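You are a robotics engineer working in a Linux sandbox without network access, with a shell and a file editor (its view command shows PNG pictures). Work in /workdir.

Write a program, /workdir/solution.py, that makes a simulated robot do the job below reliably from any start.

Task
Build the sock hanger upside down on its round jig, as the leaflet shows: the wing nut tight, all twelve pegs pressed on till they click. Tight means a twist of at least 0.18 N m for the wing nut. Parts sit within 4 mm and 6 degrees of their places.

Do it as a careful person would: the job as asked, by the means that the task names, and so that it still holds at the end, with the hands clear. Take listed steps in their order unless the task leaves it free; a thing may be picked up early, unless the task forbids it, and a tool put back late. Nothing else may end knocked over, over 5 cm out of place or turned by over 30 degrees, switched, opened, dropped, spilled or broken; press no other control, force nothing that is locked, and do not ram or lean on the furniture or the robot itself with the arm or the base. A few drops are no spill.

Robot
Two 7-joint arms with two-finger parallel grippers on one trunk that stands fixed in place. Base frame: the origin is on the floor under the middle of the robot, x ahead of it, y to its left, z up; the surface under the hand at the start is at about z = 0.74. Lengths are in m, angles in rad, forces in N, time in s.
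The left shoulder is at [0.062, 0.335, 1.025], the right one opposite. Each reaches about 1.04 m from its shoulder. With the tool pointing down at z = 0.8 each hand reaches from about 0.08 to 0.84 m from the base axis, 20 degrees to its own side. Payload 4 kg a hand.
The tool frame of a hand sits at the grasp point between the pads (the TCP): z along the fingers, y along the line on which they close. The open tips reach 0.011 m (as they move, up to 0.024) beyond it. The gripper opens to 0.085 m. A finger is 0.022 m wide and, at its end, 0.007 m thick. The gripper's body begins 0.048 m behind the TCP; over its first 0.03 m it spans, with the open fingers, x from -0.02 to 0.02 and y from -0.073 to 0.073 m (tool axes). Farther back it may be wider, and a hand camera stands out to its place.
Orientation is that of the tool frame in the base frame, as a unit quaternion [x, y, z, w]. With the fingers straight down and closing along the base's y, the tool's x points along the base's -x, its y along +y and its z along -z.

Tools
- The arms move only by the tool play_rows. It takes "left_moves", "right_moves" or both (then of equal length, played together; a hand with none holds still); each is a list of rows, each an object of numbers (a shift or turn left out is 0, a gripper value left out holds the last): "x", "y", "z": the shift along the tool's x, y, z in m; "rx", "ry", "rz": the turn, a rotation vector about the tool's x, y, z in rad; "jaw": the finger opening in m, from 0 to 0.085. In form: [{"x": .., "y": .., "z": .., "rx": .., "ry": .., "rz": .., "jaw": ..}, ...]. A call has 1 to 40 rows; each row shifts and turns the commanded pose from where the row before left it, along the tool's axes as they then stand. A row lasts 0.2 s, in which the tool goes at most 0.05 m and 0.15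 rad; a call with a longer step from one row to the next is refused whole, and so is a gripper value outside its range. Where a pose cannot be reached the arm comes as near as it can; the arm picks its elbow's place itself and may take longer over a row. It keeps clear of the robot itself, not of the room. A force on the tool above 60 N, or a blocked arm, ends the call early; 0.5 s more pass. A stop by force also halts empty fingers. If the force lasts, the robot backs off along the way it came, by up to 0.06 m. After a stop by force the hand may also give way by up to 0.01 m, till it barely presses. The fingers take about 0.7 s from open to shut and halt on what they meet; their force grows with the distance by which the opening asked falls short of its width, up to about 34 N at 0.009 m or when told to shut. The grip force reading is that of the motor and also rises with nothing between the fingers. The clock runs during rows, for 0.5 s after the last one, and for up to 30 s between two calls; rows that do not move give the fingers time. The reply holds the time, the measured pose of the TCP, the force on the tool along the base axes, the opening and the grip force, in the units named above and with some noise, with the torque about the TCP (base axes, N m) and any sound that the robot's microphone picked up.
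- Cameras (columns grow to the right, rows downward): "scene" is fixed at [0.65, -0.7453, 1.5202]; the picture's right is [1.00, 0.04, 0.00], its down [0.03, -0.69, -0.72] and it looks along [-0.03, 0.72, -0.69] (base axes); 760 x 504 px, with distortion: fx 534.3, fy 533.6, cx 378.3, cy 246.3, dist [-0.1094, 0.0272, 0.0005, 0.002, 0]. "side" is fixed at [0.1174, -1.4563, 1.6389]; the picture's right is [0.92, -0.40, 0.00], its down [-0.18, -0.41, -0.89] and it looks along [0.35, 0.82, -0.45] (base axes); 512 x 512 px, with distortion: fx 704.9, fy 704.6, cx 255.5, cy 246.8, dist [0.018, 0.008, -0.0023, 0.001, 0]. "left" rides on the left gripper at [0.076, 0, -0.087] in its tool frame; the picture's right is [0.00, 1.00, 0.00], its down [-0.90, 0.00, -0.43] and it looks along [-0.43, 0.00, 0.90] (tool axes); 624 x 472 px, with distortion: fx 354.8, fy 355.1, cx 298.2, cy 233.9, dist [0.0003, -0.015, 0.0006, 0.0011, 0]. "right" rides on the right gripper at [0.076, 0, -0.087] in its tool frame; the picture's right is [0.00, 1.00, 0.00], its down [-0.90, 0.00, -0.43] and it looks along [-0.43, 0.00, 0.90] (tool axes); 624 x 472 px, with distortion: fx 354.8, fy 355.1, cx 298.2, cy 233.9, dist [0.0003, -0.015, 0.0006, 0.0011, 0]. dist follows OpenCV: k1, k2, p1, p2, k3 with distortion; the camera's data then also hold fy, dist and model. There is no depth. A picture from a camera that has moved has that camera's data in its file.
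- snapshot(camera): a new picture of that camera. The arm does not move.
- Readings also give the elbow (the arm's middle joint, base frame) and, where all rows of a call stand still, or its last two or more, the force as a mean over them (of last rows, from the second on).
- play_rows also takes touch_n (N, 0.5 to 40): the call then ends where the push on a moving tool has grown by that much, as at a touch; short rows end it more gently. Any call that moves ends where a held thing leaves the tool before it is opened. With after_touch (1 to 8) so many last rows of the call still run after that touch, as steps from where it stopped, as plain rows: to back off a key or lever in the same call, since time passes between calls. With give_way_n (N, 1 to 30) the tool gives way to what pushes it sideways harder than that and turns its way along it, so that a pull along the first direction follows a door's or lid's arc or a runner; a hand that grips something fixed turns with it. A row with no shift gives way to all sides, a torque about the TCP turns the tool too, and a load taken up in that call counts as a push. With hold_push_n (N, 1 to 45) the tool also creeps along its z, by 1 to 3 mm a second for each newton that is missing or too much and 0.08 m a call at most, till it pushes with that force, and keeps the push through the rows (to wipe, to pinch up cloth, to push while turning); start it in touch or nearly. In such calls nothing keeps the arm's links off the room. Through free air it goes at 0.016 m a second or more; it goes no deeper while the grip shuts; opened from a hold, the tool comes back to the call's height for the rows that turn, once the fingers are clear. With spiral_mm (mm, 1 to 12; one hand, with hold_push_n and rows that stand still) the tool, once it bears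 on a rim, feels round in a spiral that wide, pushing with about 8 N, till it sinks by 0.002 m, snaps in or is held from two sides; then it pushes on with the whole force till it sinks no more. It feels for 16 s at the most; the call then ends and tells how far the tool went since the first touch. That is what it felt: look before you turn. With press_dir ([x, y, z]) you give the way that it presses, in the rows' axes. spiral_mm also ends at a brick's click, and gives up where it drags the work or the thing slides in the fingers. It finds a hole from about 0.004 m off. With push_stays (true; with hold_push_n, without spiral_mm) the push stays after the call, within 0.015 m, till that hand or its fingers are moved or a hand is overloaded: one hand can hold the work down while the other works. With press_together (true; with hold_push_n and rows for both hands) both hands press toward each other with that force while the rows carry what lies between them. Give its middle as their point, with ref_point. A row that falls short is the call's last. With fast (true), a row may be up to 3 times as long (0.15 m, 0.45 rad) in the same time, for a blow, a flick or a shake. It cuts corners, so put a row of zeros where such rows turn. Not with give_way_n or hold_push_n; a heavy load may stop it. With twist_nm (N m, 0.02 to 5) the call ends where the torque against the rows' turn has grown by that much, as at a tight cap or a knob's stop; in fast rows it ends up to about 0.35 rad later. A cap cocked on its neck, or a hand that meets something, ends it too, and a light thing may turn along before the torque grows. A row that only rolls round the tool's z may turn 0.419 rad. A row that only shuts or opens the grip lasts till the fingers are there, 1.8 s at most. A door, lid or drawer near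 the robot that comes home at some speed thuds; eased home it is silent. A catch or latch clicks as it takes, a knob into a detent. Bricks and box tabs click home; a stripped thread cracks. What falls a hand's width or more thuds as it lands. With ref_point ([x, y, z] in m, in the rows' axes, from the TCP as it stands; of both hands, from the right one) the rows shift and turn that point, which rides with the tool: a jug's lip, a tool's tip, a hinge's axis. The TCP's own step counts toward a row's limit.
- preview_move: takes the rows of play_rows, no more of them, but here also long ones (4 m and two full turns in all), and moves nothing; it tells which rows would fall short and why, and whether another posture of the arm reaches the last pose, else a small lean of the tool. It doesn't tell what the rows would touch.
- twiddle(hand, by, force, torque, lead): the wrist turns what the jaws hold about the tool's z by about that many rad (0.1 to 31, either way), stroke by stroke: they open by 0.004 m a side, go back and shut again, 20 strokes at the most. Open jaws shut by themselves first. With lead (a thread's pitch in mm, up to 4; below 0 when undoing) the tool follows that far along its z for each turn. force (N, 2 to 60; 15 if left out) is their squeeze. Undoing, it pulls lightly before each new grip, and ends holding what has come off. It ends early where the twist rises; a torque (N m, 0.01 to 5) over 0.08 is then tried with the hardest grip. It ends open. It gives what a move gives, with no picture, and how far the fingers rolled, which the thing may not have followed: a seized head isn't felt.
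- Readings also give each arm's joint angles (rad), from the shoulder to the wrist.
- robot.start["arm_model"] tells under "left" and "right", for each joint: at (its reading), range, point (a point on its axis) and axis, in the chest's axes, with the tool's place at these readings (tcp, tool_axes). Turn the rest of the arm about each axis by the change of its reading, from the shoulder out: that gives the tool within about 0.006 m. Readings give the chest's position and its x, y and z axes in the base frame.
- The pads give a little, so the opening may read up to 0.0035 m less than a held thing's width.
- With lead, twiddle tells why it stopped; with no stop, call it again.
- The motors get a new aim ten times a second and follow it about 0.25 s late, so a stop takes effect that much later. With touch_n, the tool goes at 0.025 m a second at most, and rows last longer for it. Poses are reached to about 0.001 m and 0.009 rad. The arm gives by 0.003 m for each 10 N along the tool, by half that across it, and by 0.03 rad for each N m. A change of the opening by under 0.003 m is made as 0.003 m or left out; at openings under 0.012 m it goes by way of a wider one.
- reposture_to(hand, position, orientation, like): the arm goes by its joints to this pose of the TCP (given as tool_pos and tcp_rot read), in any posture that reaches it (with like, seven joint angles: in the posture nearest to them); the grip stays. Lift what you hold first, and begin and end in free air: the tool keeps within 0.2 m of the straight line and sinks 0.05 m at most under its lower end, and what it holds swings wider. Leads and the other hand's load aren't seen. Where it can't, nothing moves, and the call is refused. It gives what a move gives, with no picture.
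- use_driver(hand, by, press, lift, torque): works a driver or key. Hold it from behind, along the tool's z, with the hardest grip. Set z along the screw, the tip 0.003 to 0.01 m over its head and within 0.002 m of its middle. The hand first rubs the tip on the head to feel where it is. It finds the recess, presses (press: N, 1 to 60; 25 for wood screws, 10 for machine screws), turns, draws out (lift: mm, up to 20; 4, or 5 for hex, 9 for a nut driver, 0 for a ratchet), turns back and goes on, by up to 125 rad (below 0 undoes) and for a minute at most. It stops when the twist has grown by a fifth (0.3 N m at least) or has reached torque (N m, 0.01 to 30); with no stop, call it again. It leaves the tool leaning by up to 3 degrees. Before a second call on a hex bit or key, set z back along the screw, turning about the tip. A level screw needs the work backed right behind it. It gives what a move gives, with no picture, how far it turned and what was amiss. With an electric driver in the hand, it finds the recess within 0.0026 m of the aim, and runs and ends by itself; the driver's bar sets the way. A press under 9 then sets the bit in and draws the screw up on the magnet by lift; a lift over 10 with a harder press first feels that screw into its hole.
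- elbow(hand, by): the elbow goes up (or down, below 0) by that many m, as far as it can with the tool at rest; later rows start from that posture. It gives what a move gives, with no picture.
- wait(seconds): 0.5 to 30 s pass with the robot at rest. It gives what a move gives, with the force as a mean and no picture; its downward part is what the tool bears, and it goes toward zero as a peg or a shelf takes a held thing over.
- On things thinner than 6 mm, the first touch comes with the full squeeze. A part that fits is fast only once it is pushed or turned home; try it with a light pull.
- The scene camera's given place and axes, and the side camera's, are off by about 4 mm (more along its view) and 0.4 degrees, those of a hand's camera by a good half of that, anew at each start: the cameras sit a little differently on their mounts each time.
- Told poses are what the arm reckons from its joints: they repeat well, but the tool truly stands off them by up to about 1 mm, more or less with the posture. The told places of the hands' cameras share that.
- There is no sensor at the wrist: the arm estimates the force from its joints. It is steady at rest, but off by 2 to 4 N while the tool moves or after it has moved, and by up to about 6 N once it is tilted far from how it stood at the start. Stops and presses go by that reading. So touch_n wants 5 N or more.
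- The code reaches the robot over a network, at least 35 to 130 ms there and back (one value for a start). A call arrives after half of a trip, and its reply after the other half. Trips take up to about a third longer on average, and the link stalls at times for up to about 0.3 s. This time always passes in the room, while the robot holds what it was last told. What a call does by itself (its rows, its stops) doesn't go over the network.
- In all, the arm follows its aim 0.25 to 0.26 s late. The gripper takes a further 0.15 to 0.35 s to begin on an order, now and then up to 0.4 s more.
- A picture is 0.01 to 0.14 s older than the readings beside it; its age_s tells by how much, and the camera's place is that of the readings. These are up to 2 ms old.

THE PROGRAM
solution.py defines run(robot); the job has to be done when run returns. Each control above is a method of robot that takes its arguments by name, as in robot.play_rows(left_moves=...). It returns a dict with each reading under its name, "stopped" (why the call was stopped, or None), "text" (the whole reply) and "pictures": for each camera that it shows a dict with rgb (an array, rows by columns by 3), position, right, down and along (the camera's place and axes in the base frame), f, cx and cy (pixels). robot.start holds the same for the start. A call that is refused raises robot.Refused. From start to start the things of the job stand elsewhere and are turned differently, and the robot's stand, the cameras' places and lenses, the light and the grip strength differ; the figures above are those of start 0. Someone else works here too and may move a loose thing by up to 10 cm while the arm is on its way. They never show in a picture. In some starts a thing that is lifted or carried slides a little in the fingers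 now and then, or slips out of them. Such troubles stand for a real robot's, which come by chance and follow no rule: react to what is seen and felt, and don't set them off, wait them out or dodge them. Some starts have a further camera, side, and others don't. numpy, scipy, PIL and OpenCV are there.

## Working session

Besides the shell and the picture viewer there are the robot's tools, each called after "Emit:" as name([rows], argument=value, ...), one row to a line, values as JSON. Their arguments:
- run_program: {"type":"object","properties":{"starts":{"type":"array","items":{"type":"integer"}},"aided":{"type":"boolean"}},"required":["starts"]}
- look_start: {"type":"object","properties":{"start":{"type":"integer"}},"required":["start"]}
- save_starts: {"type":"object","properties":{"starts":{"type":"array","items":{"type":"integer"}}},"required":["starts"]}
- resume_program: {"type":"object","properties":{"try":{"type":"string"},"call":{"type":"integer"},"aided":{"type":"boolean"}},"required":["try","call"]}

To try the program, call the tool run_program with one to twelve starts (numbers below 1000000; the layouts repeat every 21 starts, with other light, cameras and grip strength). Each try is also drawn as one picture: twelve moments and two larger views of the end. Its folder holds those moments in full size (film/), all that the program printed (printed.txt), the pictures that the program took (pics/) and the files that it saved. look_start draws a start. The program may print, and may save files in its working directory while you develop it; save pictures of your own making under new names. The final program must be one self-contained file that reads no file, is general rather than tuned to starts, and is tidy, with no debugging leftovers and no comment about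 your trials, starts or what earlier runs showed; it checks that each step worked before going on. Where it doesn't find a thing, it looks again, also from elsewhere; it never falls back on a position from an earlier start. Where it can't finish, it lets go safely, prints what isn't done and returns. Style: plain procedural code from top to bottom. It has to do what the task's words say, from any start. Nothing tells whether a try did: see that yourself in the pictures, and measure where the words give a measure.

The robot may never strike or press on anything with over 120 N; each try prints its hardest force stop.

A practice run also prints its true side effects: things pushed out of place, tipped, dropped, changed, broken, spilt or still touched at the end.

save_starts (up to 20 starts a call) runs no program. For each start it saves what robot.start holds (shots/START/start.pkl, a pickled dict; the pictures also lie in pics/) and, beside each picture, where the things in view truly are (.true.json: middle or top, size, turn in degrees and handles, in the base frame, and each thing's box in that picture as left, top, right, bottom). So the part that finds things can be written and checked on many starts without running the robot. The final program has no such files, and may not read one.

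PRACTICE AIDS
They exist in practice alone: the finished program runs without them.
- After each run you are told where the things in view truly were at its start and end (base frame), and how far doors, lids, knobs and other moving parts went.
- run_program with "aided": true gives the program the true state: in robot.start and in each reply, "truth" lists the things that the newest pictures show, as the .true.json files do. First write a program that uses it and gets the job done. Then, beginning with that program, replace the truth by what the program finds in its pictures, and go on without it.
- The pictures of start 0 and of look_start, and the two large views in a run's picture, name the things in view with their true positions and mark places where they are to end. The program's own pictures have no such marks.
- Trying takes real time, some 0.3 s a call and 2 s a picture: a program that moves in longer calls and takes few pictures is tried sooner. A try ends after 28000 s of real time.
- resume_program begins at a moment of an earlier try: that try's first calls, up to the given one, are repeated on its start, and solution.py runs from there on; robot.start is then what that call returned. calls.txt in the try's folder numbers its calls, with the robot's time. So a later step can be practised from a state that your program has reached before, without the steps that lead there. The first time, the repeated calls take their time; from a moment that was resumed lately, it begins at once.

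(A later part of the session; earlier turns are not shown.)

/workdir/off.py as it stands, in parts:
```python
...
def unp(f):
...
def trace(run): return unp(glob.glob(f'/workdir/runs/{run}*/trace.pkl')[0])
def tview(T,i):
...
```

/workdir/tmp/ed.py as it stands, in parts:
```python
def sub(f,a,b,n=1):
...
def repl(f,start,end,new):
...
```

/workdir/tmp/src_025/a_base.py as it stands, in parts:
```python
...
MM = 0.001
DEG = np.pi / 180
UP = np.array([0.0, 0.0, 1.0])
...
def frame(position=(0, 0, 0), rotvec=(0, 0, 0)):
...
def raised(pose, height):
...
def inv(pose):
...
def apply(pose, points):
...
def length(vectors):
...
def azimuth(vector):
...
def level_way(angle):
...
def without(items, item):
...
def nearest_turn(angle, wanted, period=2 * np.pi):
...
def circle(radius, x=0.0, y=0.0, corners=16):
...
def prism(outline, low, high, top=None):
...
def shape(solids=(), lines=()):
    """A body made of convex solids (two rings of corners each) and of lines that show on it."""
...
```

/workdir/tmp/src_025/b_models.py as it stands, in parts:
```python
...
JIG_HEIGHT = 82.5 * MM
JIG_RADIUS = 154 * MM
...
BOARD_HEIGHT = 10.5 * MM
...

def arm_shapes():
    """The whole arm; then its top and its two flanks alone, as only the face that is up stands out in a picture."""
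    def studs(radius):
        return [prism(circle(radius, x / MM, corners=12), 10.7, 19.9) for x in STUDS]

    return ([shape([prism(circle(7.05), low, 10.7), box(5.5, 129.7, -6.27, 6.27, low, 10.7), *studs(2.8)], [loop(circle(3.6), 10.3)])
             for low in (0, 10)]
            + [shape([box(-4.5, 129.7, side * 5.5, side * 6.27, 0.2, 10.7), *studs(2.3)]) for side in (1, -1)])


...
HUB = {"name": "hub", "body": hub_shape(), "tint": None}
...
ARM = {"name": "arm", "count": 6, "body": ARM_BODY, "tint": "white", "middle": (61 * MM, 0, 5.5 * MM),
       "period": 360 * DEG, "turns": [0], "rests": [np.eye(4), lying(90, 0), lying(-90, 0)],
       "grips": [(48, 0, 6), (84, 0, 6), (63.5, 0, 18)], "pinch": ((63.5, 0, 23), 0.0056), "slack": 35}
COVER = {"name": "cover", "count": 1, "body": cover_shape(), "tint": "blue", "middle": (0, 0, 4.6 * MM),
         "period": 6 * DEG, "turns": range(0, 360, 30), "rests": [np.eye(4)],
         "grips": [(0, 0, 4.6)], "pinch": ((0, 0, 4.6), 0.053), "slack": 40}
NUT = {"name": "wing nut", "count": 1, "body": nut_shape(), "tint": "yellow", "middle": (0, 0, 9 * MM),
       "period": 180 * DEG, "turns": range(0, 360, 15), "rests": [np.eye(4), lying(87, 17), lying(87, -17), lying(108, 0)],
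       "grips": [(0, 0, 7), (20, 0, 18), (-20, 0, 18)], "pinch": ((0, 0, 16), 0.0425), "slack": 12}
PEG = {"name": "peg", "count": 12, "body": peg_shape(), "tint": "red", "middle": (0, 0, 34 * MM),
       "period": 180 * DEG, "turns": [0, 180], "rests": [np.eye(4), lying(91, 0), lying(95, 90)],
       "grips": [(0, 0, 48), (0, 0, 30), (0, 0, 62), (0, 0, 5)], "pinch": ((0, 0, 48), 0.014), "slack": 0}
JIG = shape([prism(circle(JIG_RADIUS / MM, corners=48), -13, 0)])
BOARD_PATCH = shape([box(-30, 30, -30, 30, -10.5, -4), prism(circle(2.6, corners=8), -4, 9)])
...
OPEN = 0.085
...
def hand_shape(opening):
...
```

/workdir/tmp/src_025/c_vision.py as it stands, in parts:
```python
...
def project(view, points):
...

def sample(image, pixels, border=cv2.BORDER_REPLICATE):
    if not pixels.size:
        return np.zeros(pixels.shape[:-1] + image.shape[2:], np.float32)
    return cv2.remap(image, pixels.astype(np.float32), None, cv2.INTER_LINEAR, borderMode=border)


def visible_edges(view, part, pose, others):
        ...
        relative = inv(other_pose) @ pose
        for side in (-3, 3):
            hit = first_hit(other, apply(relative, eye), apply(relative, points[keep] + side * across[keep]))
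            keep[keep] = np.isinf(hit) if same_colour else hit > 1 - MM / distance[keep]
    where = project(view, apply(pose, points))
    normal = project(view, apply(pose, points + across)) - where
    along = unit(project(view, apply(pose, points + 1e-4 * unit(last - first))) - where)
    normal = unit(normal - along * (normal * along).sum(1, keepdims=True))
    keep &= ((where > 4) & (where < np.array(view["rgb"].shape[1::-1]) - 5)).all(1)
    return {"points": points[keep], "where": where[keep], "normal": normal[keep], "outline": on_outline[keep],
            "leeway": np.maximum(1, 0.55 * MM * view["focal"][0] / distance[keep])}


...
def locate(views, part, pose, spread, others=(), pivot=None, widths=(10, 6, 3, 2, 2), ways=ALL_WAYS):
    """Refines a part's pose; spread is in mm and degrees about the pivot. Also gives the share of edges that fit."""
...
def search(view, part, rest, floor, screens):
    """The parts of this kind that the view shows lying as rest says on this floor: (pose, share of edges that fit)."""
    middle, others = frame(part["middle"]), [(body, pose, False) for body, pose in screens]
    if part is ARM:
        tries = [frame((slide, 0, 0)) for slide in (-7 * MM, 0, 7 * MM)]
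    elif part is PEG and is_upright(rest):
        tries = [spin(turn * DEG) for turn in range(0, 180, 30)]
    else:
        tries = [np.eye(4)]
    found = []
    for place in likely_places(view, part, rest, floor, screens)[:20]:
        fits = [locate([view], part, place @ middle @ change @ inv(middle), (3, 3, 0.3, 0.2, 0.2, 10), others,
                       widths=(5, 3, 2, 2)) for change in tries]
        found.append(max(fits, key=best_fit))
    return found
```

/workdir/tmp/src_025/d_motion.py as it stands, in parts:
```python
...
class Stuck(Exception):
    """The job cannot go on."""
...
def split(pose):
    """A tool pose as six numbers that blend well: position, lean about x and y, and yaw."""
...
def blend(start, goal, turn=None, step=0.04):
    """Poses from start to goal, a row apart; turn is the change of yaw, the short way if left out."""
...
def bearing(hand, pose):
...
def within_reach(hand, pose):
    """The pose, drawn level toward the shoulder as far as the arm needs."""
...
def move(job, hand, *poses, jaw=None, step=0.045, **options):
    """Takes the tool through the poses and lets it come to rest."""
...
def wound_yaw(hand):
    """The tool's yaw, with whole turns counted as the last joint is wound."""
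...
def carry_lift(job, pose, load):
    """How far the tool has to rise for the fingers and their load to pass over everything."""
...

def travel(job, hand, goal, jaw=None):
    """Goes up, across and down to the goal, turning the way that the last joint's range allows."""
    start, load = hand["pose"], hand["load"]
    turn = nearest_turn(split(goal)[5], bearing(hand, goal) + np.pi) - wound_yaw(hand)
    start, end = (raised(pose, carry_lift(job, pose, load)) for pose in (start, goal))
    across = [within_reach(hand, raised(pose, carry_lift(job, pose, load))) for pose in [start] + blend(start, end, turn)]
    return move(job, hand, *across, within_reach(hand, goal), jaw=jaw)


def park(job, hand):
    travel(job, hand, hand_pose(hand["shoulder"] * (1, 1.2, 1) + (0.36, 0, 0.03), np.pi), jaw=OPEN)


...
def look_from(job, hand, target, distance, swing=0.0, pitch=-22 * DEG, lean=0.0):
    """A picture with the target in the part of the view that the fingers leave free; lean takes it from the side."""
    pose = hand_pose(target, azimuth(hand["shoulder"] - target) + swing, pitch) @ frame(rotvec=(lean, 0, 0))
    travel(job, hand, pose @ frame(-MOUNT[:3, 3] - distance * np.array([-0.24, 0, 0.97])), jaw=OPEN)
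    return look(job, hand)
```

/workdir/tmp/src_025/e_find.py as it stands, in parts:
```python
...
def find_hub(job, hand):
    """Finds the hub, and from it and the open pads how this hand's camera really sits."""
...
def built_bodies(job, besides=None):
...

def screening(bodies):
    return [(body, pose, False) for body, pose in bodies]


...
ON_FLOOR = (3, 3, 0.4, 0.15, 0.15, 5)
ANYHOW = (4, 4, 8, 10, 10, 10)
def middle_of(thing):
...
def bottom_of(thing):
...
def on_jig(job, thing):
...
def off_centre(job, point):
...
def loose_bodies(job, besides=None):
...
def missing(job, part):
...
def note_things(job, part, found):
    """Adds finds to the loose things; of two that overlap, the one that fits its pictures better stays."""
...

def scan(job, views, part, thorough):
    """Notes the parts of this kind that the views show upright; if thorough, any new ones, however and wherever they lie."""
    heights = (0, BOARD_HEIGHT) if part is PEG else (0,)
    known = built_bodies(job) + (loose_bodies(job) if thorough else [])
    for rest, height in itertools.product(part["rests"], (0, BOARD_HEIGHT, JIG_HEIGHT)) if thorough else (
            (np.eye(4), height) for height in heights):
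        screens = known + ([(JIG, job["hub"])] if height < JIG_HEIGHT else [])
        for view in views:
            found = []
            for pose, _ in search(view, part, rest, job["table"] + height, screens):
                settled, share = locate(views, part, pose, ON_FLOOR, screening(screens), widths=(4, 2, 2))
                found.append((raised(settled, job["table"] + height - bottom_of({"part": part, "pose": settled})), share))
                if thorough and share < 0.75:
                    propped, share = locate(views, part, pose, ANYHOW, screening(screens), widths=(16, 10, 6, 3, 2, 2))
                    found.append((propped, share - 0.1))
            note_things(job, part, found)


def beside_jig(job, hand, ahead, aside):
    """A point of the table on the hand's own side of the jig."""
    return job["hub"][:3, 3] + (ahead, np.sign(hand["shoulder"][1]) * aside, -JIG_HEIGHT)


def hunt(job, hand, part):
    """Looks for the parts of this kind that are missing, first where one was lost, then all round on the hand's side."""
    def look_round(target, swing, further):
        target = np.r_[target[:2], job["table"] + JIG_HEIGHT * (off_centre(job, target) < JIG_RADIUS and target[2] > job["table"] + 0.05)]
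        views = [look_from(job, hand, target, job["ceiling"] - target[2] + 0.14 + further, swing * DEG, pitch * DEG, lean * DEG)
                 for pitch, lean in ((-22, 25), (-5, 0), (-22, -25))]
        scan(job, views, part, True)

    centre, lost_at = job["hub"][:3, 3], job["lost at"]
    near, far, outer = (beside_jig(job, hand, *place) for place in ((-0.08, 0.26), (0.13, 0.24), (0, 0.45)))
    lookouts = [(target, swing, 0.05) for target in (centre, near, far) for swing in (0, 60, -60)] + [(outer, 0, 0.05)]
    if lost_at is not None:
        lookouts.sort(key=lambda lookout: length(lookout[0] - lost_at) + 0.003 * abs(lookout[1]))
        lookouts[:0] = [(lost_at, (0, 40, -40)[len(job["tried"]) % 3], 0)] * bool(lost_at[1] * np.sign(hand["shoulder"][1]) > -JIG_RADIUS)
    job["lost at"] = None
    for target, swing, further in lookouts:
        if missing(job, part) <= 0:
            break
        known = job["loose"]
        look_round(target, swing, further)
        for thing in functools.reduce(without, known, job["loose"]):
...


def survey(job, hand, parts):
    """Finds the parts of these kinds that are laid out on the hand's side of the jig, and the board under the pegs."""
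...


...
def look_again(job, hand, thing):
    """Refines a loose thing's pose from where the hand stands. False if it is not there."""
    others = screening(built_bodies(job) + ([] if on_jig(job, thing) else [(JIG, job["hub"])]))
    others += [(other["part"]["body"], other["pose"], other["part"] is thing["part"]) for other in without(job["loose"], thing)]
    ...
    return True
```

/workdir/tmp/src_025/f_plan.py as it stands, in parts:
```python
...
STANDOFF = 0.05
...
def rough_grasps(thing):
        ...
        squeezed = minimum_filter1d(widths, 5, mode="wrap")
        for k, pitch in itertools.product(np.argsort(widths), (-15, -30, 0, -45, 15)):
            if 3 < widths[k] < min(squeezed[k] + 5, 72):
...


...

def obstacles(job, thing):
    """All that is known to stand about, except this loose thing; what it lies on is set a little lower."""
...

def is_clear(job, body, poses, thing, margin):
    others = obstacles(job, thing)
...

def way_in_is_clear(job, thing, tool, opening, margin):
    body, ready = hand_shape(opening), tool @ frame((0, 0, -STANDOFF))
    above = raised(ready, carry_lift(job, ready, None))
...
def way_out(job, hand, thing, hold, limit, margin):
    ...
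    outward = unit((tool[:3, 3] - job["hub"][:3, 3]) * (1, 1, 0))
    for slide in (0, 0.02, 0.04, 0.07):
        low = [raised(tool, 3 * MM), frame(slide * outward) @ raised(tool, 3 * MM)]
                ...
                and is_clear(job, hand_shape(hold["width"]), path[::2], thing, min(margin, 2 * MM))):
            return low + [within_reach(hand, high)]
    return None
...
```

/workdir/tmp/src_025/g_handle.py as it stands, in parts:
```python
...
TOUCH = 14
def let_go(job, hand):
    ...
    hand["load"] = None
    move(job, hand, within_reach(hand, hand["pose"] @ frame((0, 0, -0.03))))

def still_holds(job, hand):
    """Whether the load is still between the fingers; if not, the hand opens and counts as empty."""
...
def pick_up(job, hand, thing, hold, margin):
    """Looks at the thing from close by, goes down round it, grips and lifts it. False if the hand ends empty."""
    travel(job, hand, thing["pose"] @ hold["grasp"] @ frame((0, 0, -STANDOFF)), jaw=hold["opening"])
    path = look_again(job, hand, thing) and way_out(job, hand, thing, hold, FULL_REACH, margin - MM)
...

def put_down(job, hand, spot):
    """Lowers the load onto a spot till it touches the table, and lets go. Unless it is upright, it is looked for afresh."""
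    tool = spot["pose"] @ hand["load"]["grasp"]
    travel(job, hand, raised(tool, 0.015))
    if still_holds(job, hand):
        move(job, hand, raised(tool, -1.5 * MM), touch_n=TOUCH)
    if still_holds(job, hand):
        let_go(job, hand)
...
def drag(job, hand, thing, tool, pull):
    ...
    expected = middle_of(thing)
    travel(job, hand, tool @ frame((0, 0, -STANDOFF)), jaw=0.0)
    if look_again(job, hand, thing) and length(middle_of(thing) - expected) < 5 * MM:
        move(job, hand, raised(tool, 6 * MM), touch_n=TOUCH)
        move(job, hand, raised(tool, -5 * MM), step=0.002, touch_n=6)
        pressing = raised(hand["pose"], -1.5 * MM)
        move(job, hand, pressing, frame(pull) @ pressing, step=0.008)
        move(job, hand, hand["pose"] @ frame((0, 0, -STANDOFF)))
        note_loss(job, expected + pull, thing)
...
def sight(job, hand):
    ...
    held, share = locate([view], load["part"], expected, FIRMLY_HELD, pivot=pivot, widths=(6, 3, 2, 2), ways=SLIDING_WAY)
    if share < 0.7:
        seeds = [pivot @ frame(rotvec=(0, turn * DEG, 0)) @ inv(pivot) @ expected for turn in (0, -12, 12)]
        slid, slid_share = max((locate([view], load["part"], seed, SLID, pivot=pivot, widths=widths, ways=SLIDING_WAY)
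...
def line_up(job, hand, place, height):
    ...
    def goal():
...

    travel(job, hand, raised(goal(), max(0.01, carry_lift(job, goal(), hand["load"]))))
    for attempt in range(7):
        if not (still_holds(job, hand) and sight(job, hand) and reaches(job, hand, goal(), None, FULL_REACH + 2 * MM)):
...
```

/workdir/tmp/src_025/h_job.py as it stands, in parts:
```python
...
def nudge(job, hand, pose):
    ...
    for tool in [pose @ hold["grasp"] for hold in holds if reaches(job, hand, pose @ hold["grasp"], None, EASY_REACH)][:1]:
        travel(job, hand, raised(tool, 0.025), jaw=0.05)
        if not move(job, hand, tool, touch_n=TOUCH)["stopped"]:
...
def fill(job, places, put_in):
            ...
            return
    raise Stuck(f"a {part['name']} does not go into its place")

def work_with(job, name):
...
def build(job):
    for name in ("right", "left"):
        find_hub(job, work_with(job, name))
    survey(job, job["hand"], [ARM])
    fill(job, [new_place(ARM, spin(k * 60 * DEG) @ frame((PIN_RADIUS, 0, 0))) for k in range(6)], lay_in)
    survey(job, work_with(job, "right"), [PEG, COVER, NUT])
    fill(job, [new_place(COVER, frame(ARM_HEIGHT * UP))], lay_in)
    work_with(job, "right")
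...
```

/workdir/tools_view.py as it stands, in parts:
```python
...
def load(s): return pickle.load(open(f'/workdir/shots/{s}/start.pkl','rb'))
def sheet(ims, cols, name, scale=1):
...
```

View /workdir/tmp/a.png

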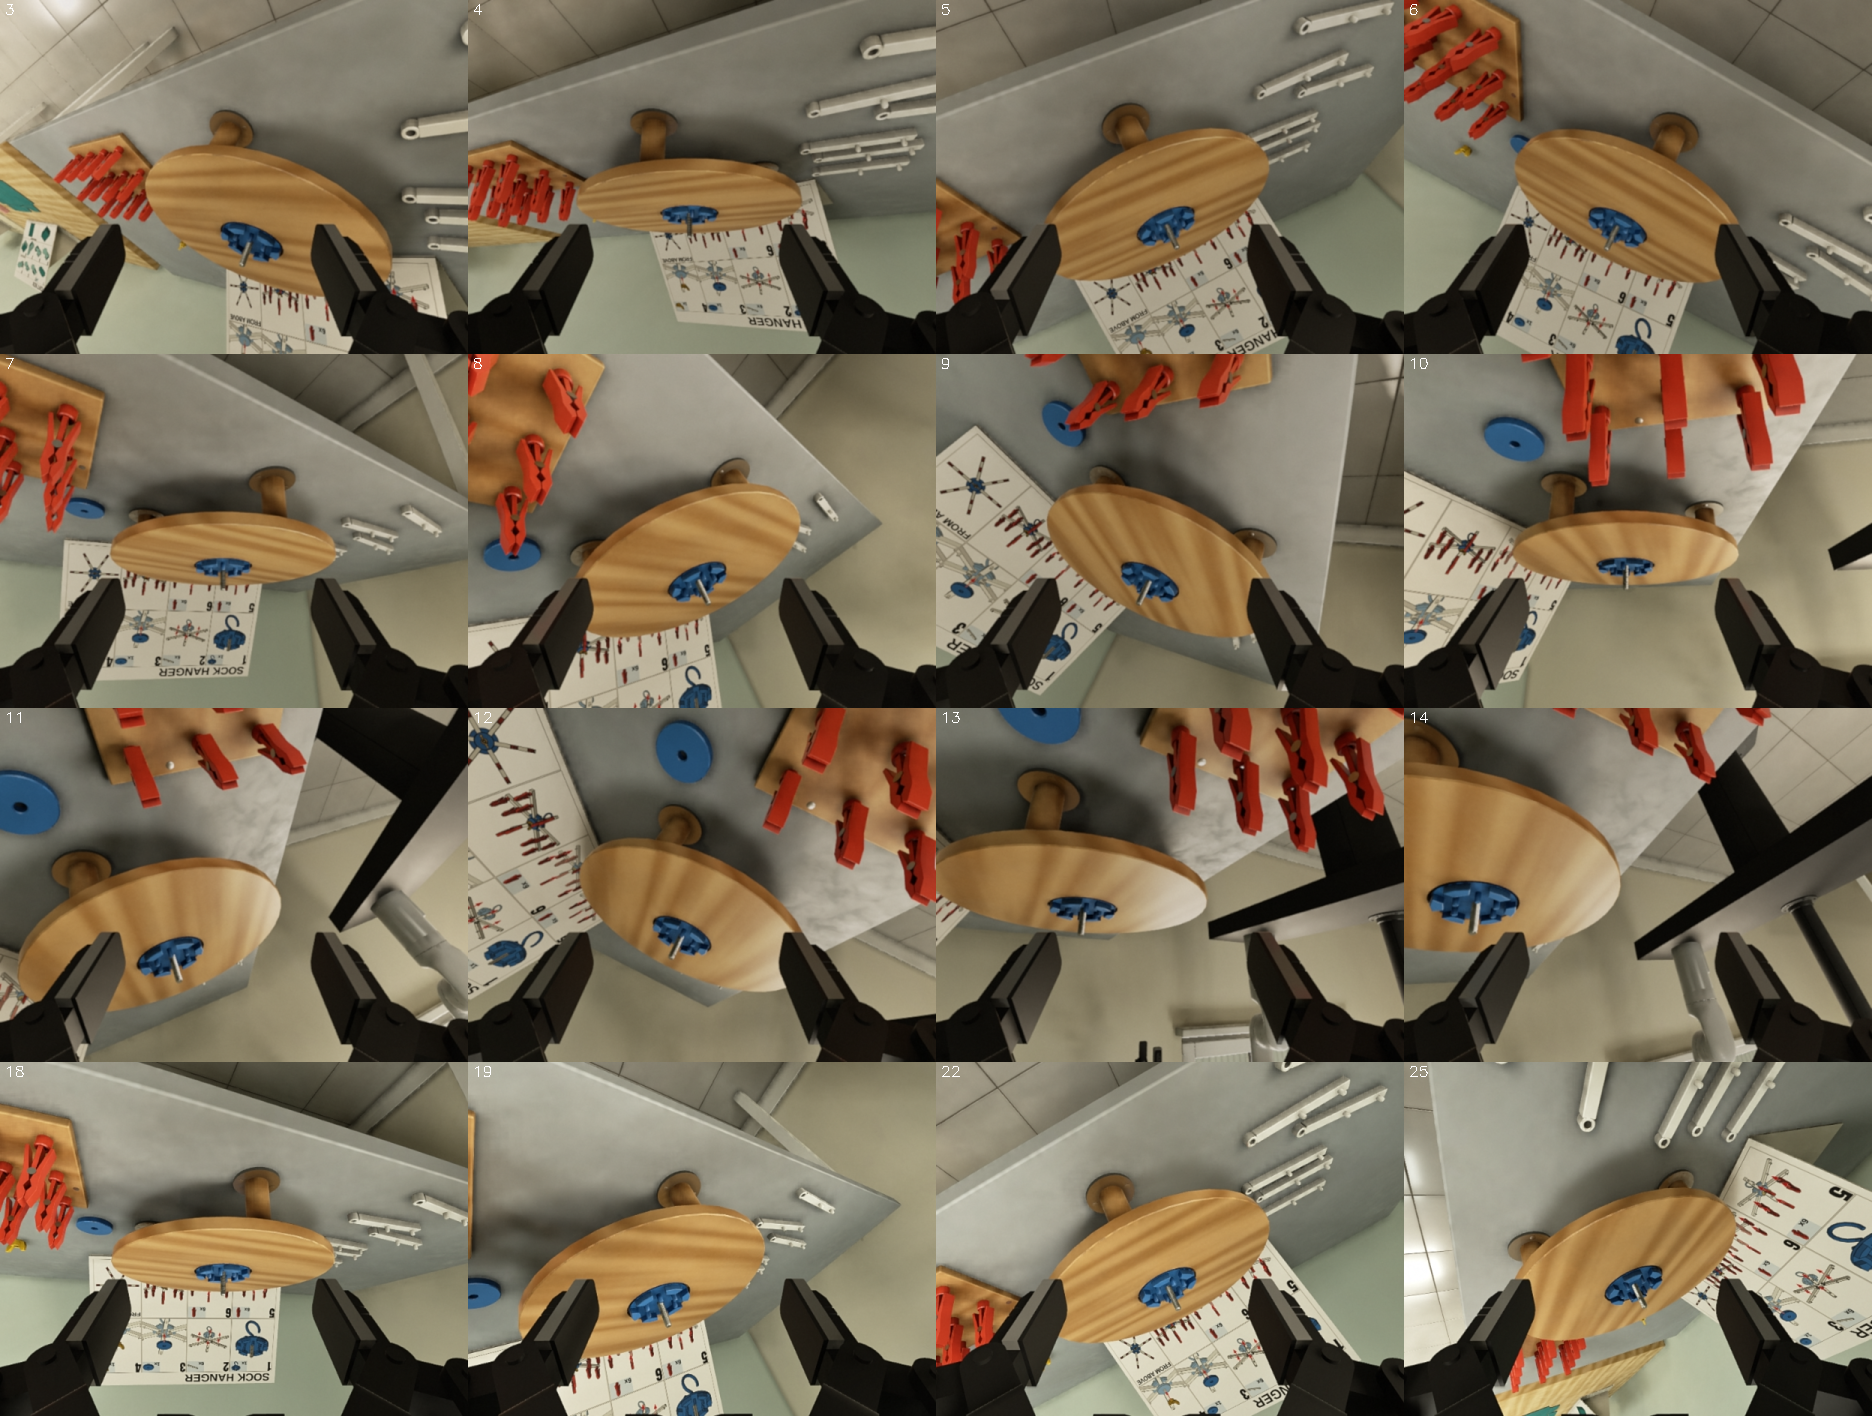

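```bash
cd /workdir && cat > tmp/t34.py <<'EOF'
exec(open('/workdir/off.py').read())
T=trace('026_start1'); job=unp(glob.glob('runs/026_start1/job_*end*')[0]); c=job['hub'][:3,3]; print(c, len(T['views']))
ims=[]
for i,(x,y) in [(4,(-.13,0)),(7,(-.13,0)),(13,(.065,-.113)),(11,(.065,-.113)),(28,(.065,.113)),(26,(.065,.113))]:
    v=tview(T,i); s=np.arange(-.06,.06,.00025); g=np.stack([*np.meshgrid(s,-s),0*np.outer(s,s)],-1)+c+(x,y,-JIG_HEIGHT+.002)
    im=np.ascontiguousarray(np.clip(sample(v['raw'].astype(np.float32),project(v,g))*1.3,0,255).astype(np.uint8))
    for k in range(0,480,40): im[k,::4]=255; im[::4,k]=255
    cv2.circle(im,(240,240),3,(0,255,0),-1); ims.append(im)
sheet(ims,3,'/workdir/tmp/a.png')
EOF
python tmp/t34.py
```

```text
[ 0.69 -0.    0.82] 29
```

View /workdir/tmp/a.png

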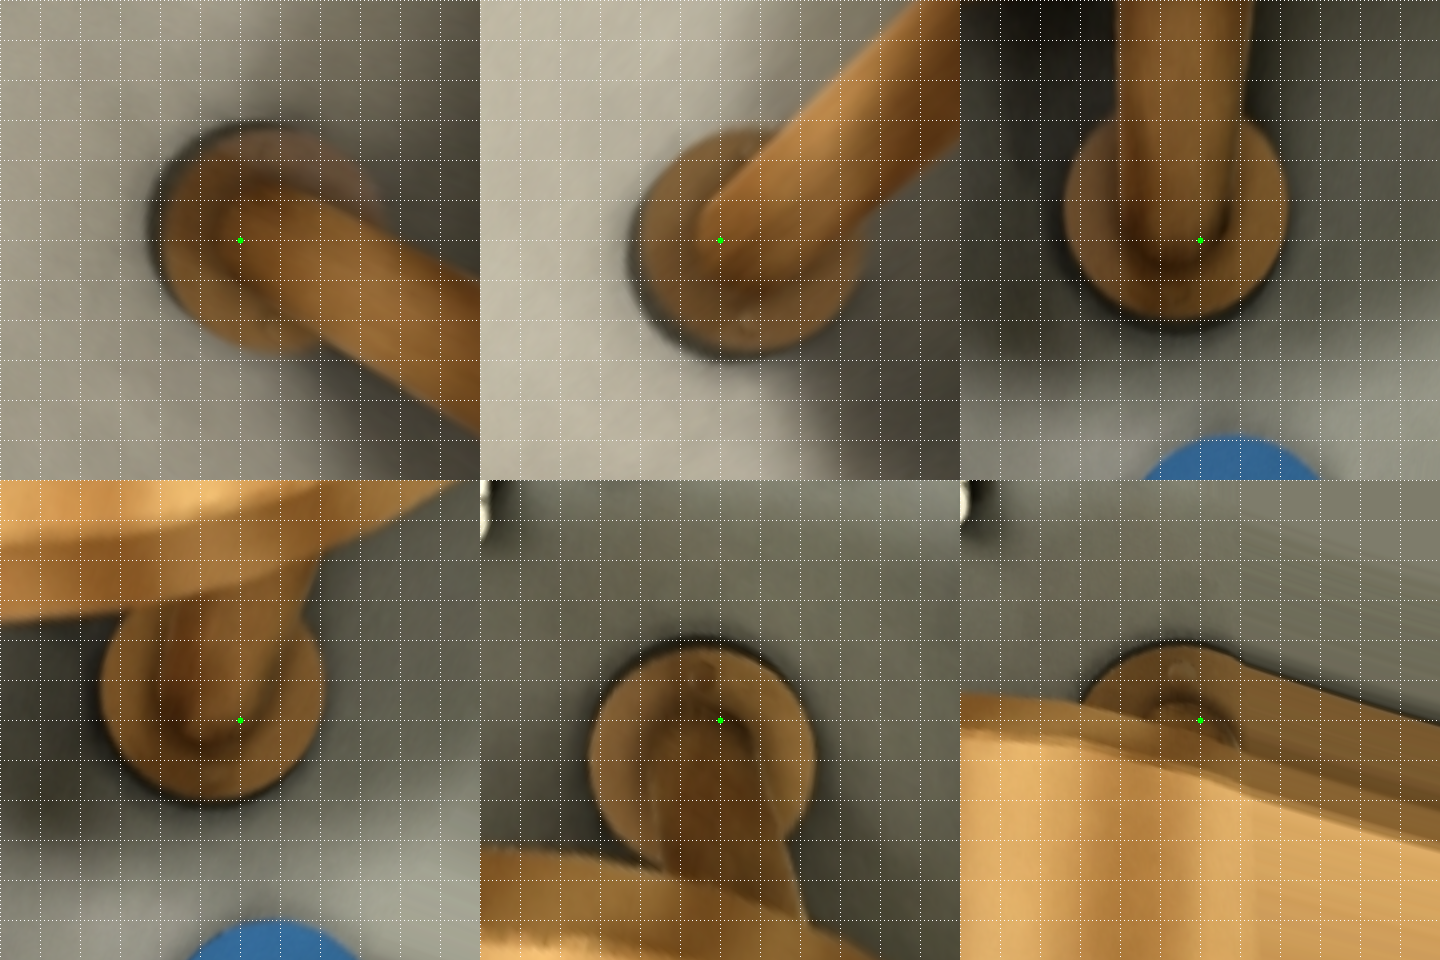

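```bash
cd /workdir && python - <<'EOF'
exec(open('tmp/ed.py').read())
# ---- models
sub('b_models.py','''def arm_shapes():''','''def jig_shape():
    """The round top, with one of its three legs toward the robot."""
    legs = circle(-121, corners=3)
    return shape([prism(circle(JIG_RADIUS / MM, corners=48), -13, 0)]
                 + [prism(circle(14, *leg, corners=8), -79, -13) for leg in legs]
                 + [prism(circle(28, *leg, corners=12), -82.5, -79) for leg in legs])


def arm_shapes():''')
sub('b_models.py','JIG = shape([prism(circle(JIG_RADIUS / MM, corners=48), -13, 0)])','JIG = jig_shape()')
# ---- vision
sub('c_vision.py','''def sample(image''','''def in_picture(view, pixels, border=0):
    return ((pixels > border) & (pixels < np.array(view["rgb"].shape[1::-1]) - 1 - border)).all(-1)


def sample(image''')
sub('c_vision.py','''keep &= ((where > 4) & (where < np.array(view["rgb"].shape[1::-1]) - 5)).all(1)''','keep &= in_picture(view, where, 4)')
sub('c_vision.py','''        found.append(max(fits, key=best_fit))
    return found''','''        found.append(max(fits, key=best_fit)[0])
    return [pose for pose in found if in_picture(view, project(view, apply(pose, part["body"]["corners"]))).all()]''')
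sub('c_vision.py','"""The parts of this kind that the view shows lying as rest says on this floor: (pose, share of edges that fit)."""','"""Poses in which the view may show a whole part of this kind, lying as rest says on this floor."""')
# ---- motion
repl('d_motion.py','def travel(','def park(','''def way_across(job, hand, goal):
    """Poses over everything, from above the hand to above the goal, turning the way that the last joint's range allows."""
    turn = nearest_turn(split(goal)[5], bearing(hand, goal) + np.pi) - wound_yaw(hand)
    start, end = (raised(pose, carry_lift(job, pose, hand["load"])) for pose in (hand["pose"], goal))
    return [within_reach(hand, raised(pose, carry_lift(job, pose, hand["load"]))) for pose in [start] + blend(start, end, turn)]


def travel(job, hand, goal, jaw):
    """Takes the empty hand up, across and down to the goal."""
    move(job, hand, *way_across(job, hand, goal), within_reach(hand, goal), jaw=jaw)


''')
# ---- finding
sub('e_find.py','''def screening(bodies):''','''def jig_body(job, sunk=0.0):
    return JIG, frame(job["hub"][:3, 3] - sunk * UP)


def screening(bodies):''')
repl('e_find.py','def scan(','def beside_jig','''def scan(job, views, part, thorough):
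    """Notes the parts of this kind that the views show upright; if thorough, any new ones, however and wherever they lie."""
    known = built_bodies(job) + (loose_bodies(job) if thorough else [])
    rests = part["rests"] if thorough else [np.eye(4)]
    heights = [0] + [BOARD_HEIGHT] * (thorough or part is PEG) + [JIG_HEIGHT] * thorough
    for rest, height, view in itertools.product(rests, heights, views):
        floor, screens, found = job["table"] + height, known + [jig_body(job)] * (height < JIG_HEIGHT), []
        for pose in search(view, part, rest, floor, screens):
            settled, share = locate(views, part, pose, ON_FLOOR, screening(screens), widths=(4, 2, 2))
            found.append((raised(settled, floor - bottom_of({"part": part, "pose": settled})), share))
            if thorough and share < 0.75:
                propped, share = locate(views, part, pose, ANYHOW, screening(screens), widths=(16, 10, 6, 3, 2, 2))
                found.append((propped, share - 0.1))
        note_things(job, part, found)


''')
repl('e_find.py','def hunt(','def survey(','''def lookouts(job, hand):
    """Where to look for a missing part, as (target, swing, pitch): from above, then under the jig, then from aside."""
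    centre, side, lost_at = job["hub"][:3, 3], np.sign(hand["shoulder"][1]), job["lost at"]
    targets = [centre] + [beside_jig(job, hand, *place) for place in ((-0.08, 0.26), (0.13, 0.24), (0, 0.45))]
    under = [centre + 0.11 * level_way(side * way * DEG) - JIG_HEIGHT * UP for way in (150, 100, 70)]
    if lost_at is not None:
        targets, under = (sorted(points, key=lambda point: length((point - lost_at)[:2])) for points in (targets, under))
    first = [lost_at] if lost_at is not None and side * lost_at[1] > -JIG_RADIUS else []
    return ([(target, (0, 40, -40)[len(job["tried"]) % 3] * DEG, -22 * DEG) for target in first]
            + [(target, 0, -22 * DEG) for target in targets]
            + [(target, azimuth(centre - target) - azimuth(hand["shoulder"] - target), 25 * DEG) for target in under]
            + [(target, swing * DEG, -22 * DEG) for target in targets[:3] for swing in (60, -60)])


def hunt(job, hand, part):
    """Looks for the parts of this kind that are missing, first where one was lost, then all round on the hand's side."""
    def look_round(target, swing, pitch, further):
        height = JIG_HEIGHT * (off_centre(job, target) < JIG_RADIUS and target[2] > job["table"] + 0.05)
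        target = np.r_[target[:2], job["table"] + height]
        views = [look_from(job, hand, target, job["ceiling"] - target[2] + further, swing, pitch + more * DEG, lean * DEG)
                 for more, lean in ((0, 25), (17, 0), (0, -25))]
        scan(job, views, part, True)

    for target, swing, pitch in lookouts(job, hand):
        if missing(job, part) <= 0:
            break
        known = job["loose"]
        look_round(target, swing, pitch, 0.14 if target is job["lost at"] else 0.19)
        for thing in functools.reduce(without, known, job["loose"]):
            if length((middle_of(thing) - target)[:2]) > 0.05:
                job["loose"] = without(job["loose"], thing)
                look_round(middle_of(thing), swing, pitch, 0.14)
    job["lost at"] = None


''')
sub('e_find.py','([] if on_jig(job, thing) else [(JIG, job["hub"])])','([] if on_jig(job, thing) else [jig_body(job)])')
# ---- planning
sub('f_plan.py','(-15, -30, 0, -45, 15)):','(-15, -30, 0, -45, 15, -60)):')
repl('f_plan.py','def obstacles(','def is_clear','''def obstacles(job, thing=None):
    """All that is known to stand about, except this loose thing; what it lies on is set a little lower."""
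    jig = jig_body(job, 4 * MM if thing and on_jig(job, thing) else 0)
    return [jig, (HUB["body"], job["hub"])] + built_bodies(job) + job["board"] + loose_bodies(job, thing)


''')
sub('f_plan.py','''def way_in_is_clear(job, thing, tool, opening, margin):
    body, ready = hand_shape(opening), tool @ frame((0, 0, -STANDOFF))''','''def backed_off(job, tool, distance=STANDOFF):
    """The tool drawn back along its axis by this distance, and further where it reaches under the jig."""
    under = max(JIG_RADIUS + 0.02 - off_centre(job, tool[:3, 3]), 0) * (tool[2, 3] < job["hub"][2, 3])
    return tool @ frame((0, 0, -distance - under))


def way_in_is_clear(job, thing, tool, opening, margin):
    body, ready = hand_shape(opening), backed_off(job, tool)''')
sub('f_plan.py','for slide in (0, 0.02, 0.04, 0.07):','for slide in (0, 0.02, 0.04, 0.07, 0.1):')
sub('f_plan.py','return low + [within_reach(hand, high)]','return low + [raised(low[1], 0.015)]')
# ---- handling
sub('g_handle.py','within_reach(hand, hand["pose"] @ frame((0, 0, -0.03)))','within_reach(hand, backed_off(job, hand["pose"], 0.03))')
sub('g_handle.py','travel(job, hand, thing["pose"] @ hold["grasp"] @ frame((0, 0, -STANDOFF)), jaw=hold["opening"])','travel(job, hand, backed_off(job, thing["pose"] @ hold["grasp"]), hold["opening"])')
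sub('g_handle.py','travel(job, hand, tool @ frame((0, 0, -STANDOFF)), jaw=0.0)','travel(job, hand, backed_off(job, tool), 0.0)')
sub('g_handle.py','move(job, hand, hand["pose"] @ frame((0, 0, -STANDOFF)))','move(job, hand, backed_off(job, hand["pose"]))')
sub('g_handle.py','''        move(job, hand, raised(tool, 6 * MM), touch_n=TOUCH)
''','''        move(job, hand, raised(tool, 5 * MM), touch_n=TOUCH)
''')
sub('g_handle.py','''def put_down(job, hand, spot):''','''def spare_height(job, pose, load):
    """How far the hand and its load could come down from this pose and still pass over what stands near."""
    points = apply(pose, np.r_[hand_shape(load["width"])["dots"], apply(inv(load["grasp"]), load["part"]["body"]["dots"])])
    spare = points[:, 2].min() - job["table"] - 0.02
    for body, place in obstacles(job):
        corners = apply(place, body["corners"])
        middle = (corners.min(0) + corners.max(0))[:2] / 2
        near = length(points[:, :2] - middle) < length(corners[:, :2] - middle).max() + 0.025
        spare = min(spare, points[near, 2].min(initial=np.inf) - corners[:, 2].max())
    return spare - 0.015


def carry(job, hand, goal):
    """Takes the load to above the goal, no higher than it has to go, so that it cannot fall far. False if it is lost."""
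    poses = way_across(job, hand, goal)
    level = max(goal[2, 3], *(pose[2, 3] - spare_height(job, pose, hand["load"]) for pose in poses))
    move(job, hand, *(raised(pose, min(level - pose[2, 3], 0)) for pose in poses))
    return still_holds(job, hand)


def carry_to_jig(job, hand, goal):
    """Turns the load beside the jig and takes it over the rim from there, well away from the table's edge."""
    here, gate = hand["pose"][:3, 3], beside_jig(job, hand, 0.04, 0.26)
    gate = np.array([max(here[0], gate[0]), max(here[1], gate[1], key=abs), job["table"]])
    return ((off_centre(job, here) < JIG_RADIUS or carry(job, hand, frame(gate - goal[:3, 3]) @ goal))
            and carry(job, hand, goal))


def put_down(job, hand, spot):''')
sub('g_handle.py','''    travel(job, hand, raised(tool, 0.015))
    if still_holds(job, hand):
        move(job, hand, raised(tool, -1.5 * MM), touch_n=TOUCH)
''','''    if carry(job, hand, tool):
        move(job, hand, raised(tool, 0.015))
    if still_holds(job, hand):
        move(job, hand, raised(tool, -1.5 * MM), touch_n=TOUCH)
''')
sub('g_handle.py','''    travel(job, hand, raised(goal(), max(0.01, carry_lift(job, goal(), hand["load"]))))
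''','''    if not carry_to_jig(job, hand, raised(goal(), 0.02)):
        return False
''')
sub('g_handle.py','    if share < 0.7:\n        seeds','    if share < (0.5 if load["part"] is PEG else 0.7):\n        seeds')
sub('h_job.py','travel(job, hand, raised(tool, 0.025), jaw=0.05)','travel(job, hand, raised(tool, 0.025), 0.05)')
sub('d_motion.py','np.pi), jaw=OPEN)','np.pi), OPEN)')
sub('d_motion.py','0.97])), jaw=OPEN)','0.97])), OPEN)')
sub('h_job.py','''    for name in ("right", "left"):
        find_hub(job, work_with(job, name))
    survey(job, job["hand"], [ARM])
''','''    for name, parts in (("right", [PEG, COVER, NUT]), ("left", [ARM])):
        find_hub(job, work_with(job, name))
        survey(job, job["hand"], parts)
''')
sub('h_job.py','''    survey(job, work_with(job, "right"), [PEG, COVER, NUT])
''','''    work_with(job, "right")
''')
sub('h_job.py','''raise Stuck(f"a {part['name']} does not go into its place")''','''raise Stuck(f"the next {part['name']} does not go into its place")''')
EOF
grep -n "job\[\"board\"\]" src/*.py; grep -n "travel(" src/*.py tmp/drop.py
```

```text
src/e_find.py:207:    job["board"] = [(BOARD_PATCH, frame(thing["pose"][:3, 3])) for thing in loose(job, PEG) if bottom_of(thing) > job["table"] + 5 * MM]
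src/f_plan.py:60:    return [jig, (HUB["body"], job["hub"])] + built_bodies(job) + job["board"] + loose_bodies(job, thing)
src/d_motion.py:118:def travel(job, hand, goal, jaw):
src/d_motion.py:124:    travel(job, hand, hand_pose(hand["shoulder"] * (1, 1.2, 1) + (0.36, 0, 0.03), np.pi), OPEN)
src/d_motion.py:142:    travel(job, hand, pose @ frame(-MOUNT[:3, 3] - distance * np.array([-0.24, 0, 0.97])), OPEN)
src/g_handle.py:28:    travel(job, hand, backed_off(job, thing["pose"] @ hold["grasp"]), hold["opening"])
src/g_handle.py:102:    travel(job, hand, backed_off(job, tool), 0.0)
src/h_job.py:100:        travel(job, hand, raised(tool, 0.025), 0.05)
tmp/drop.py:4:def travel(job, hand, goal, jaw=None):
tmp/drop.py:17:            try: return _travel(job, hand, goal, jaw)
tmp/drop.py:19:    return _travel(job, hand, goal, jaw)
```

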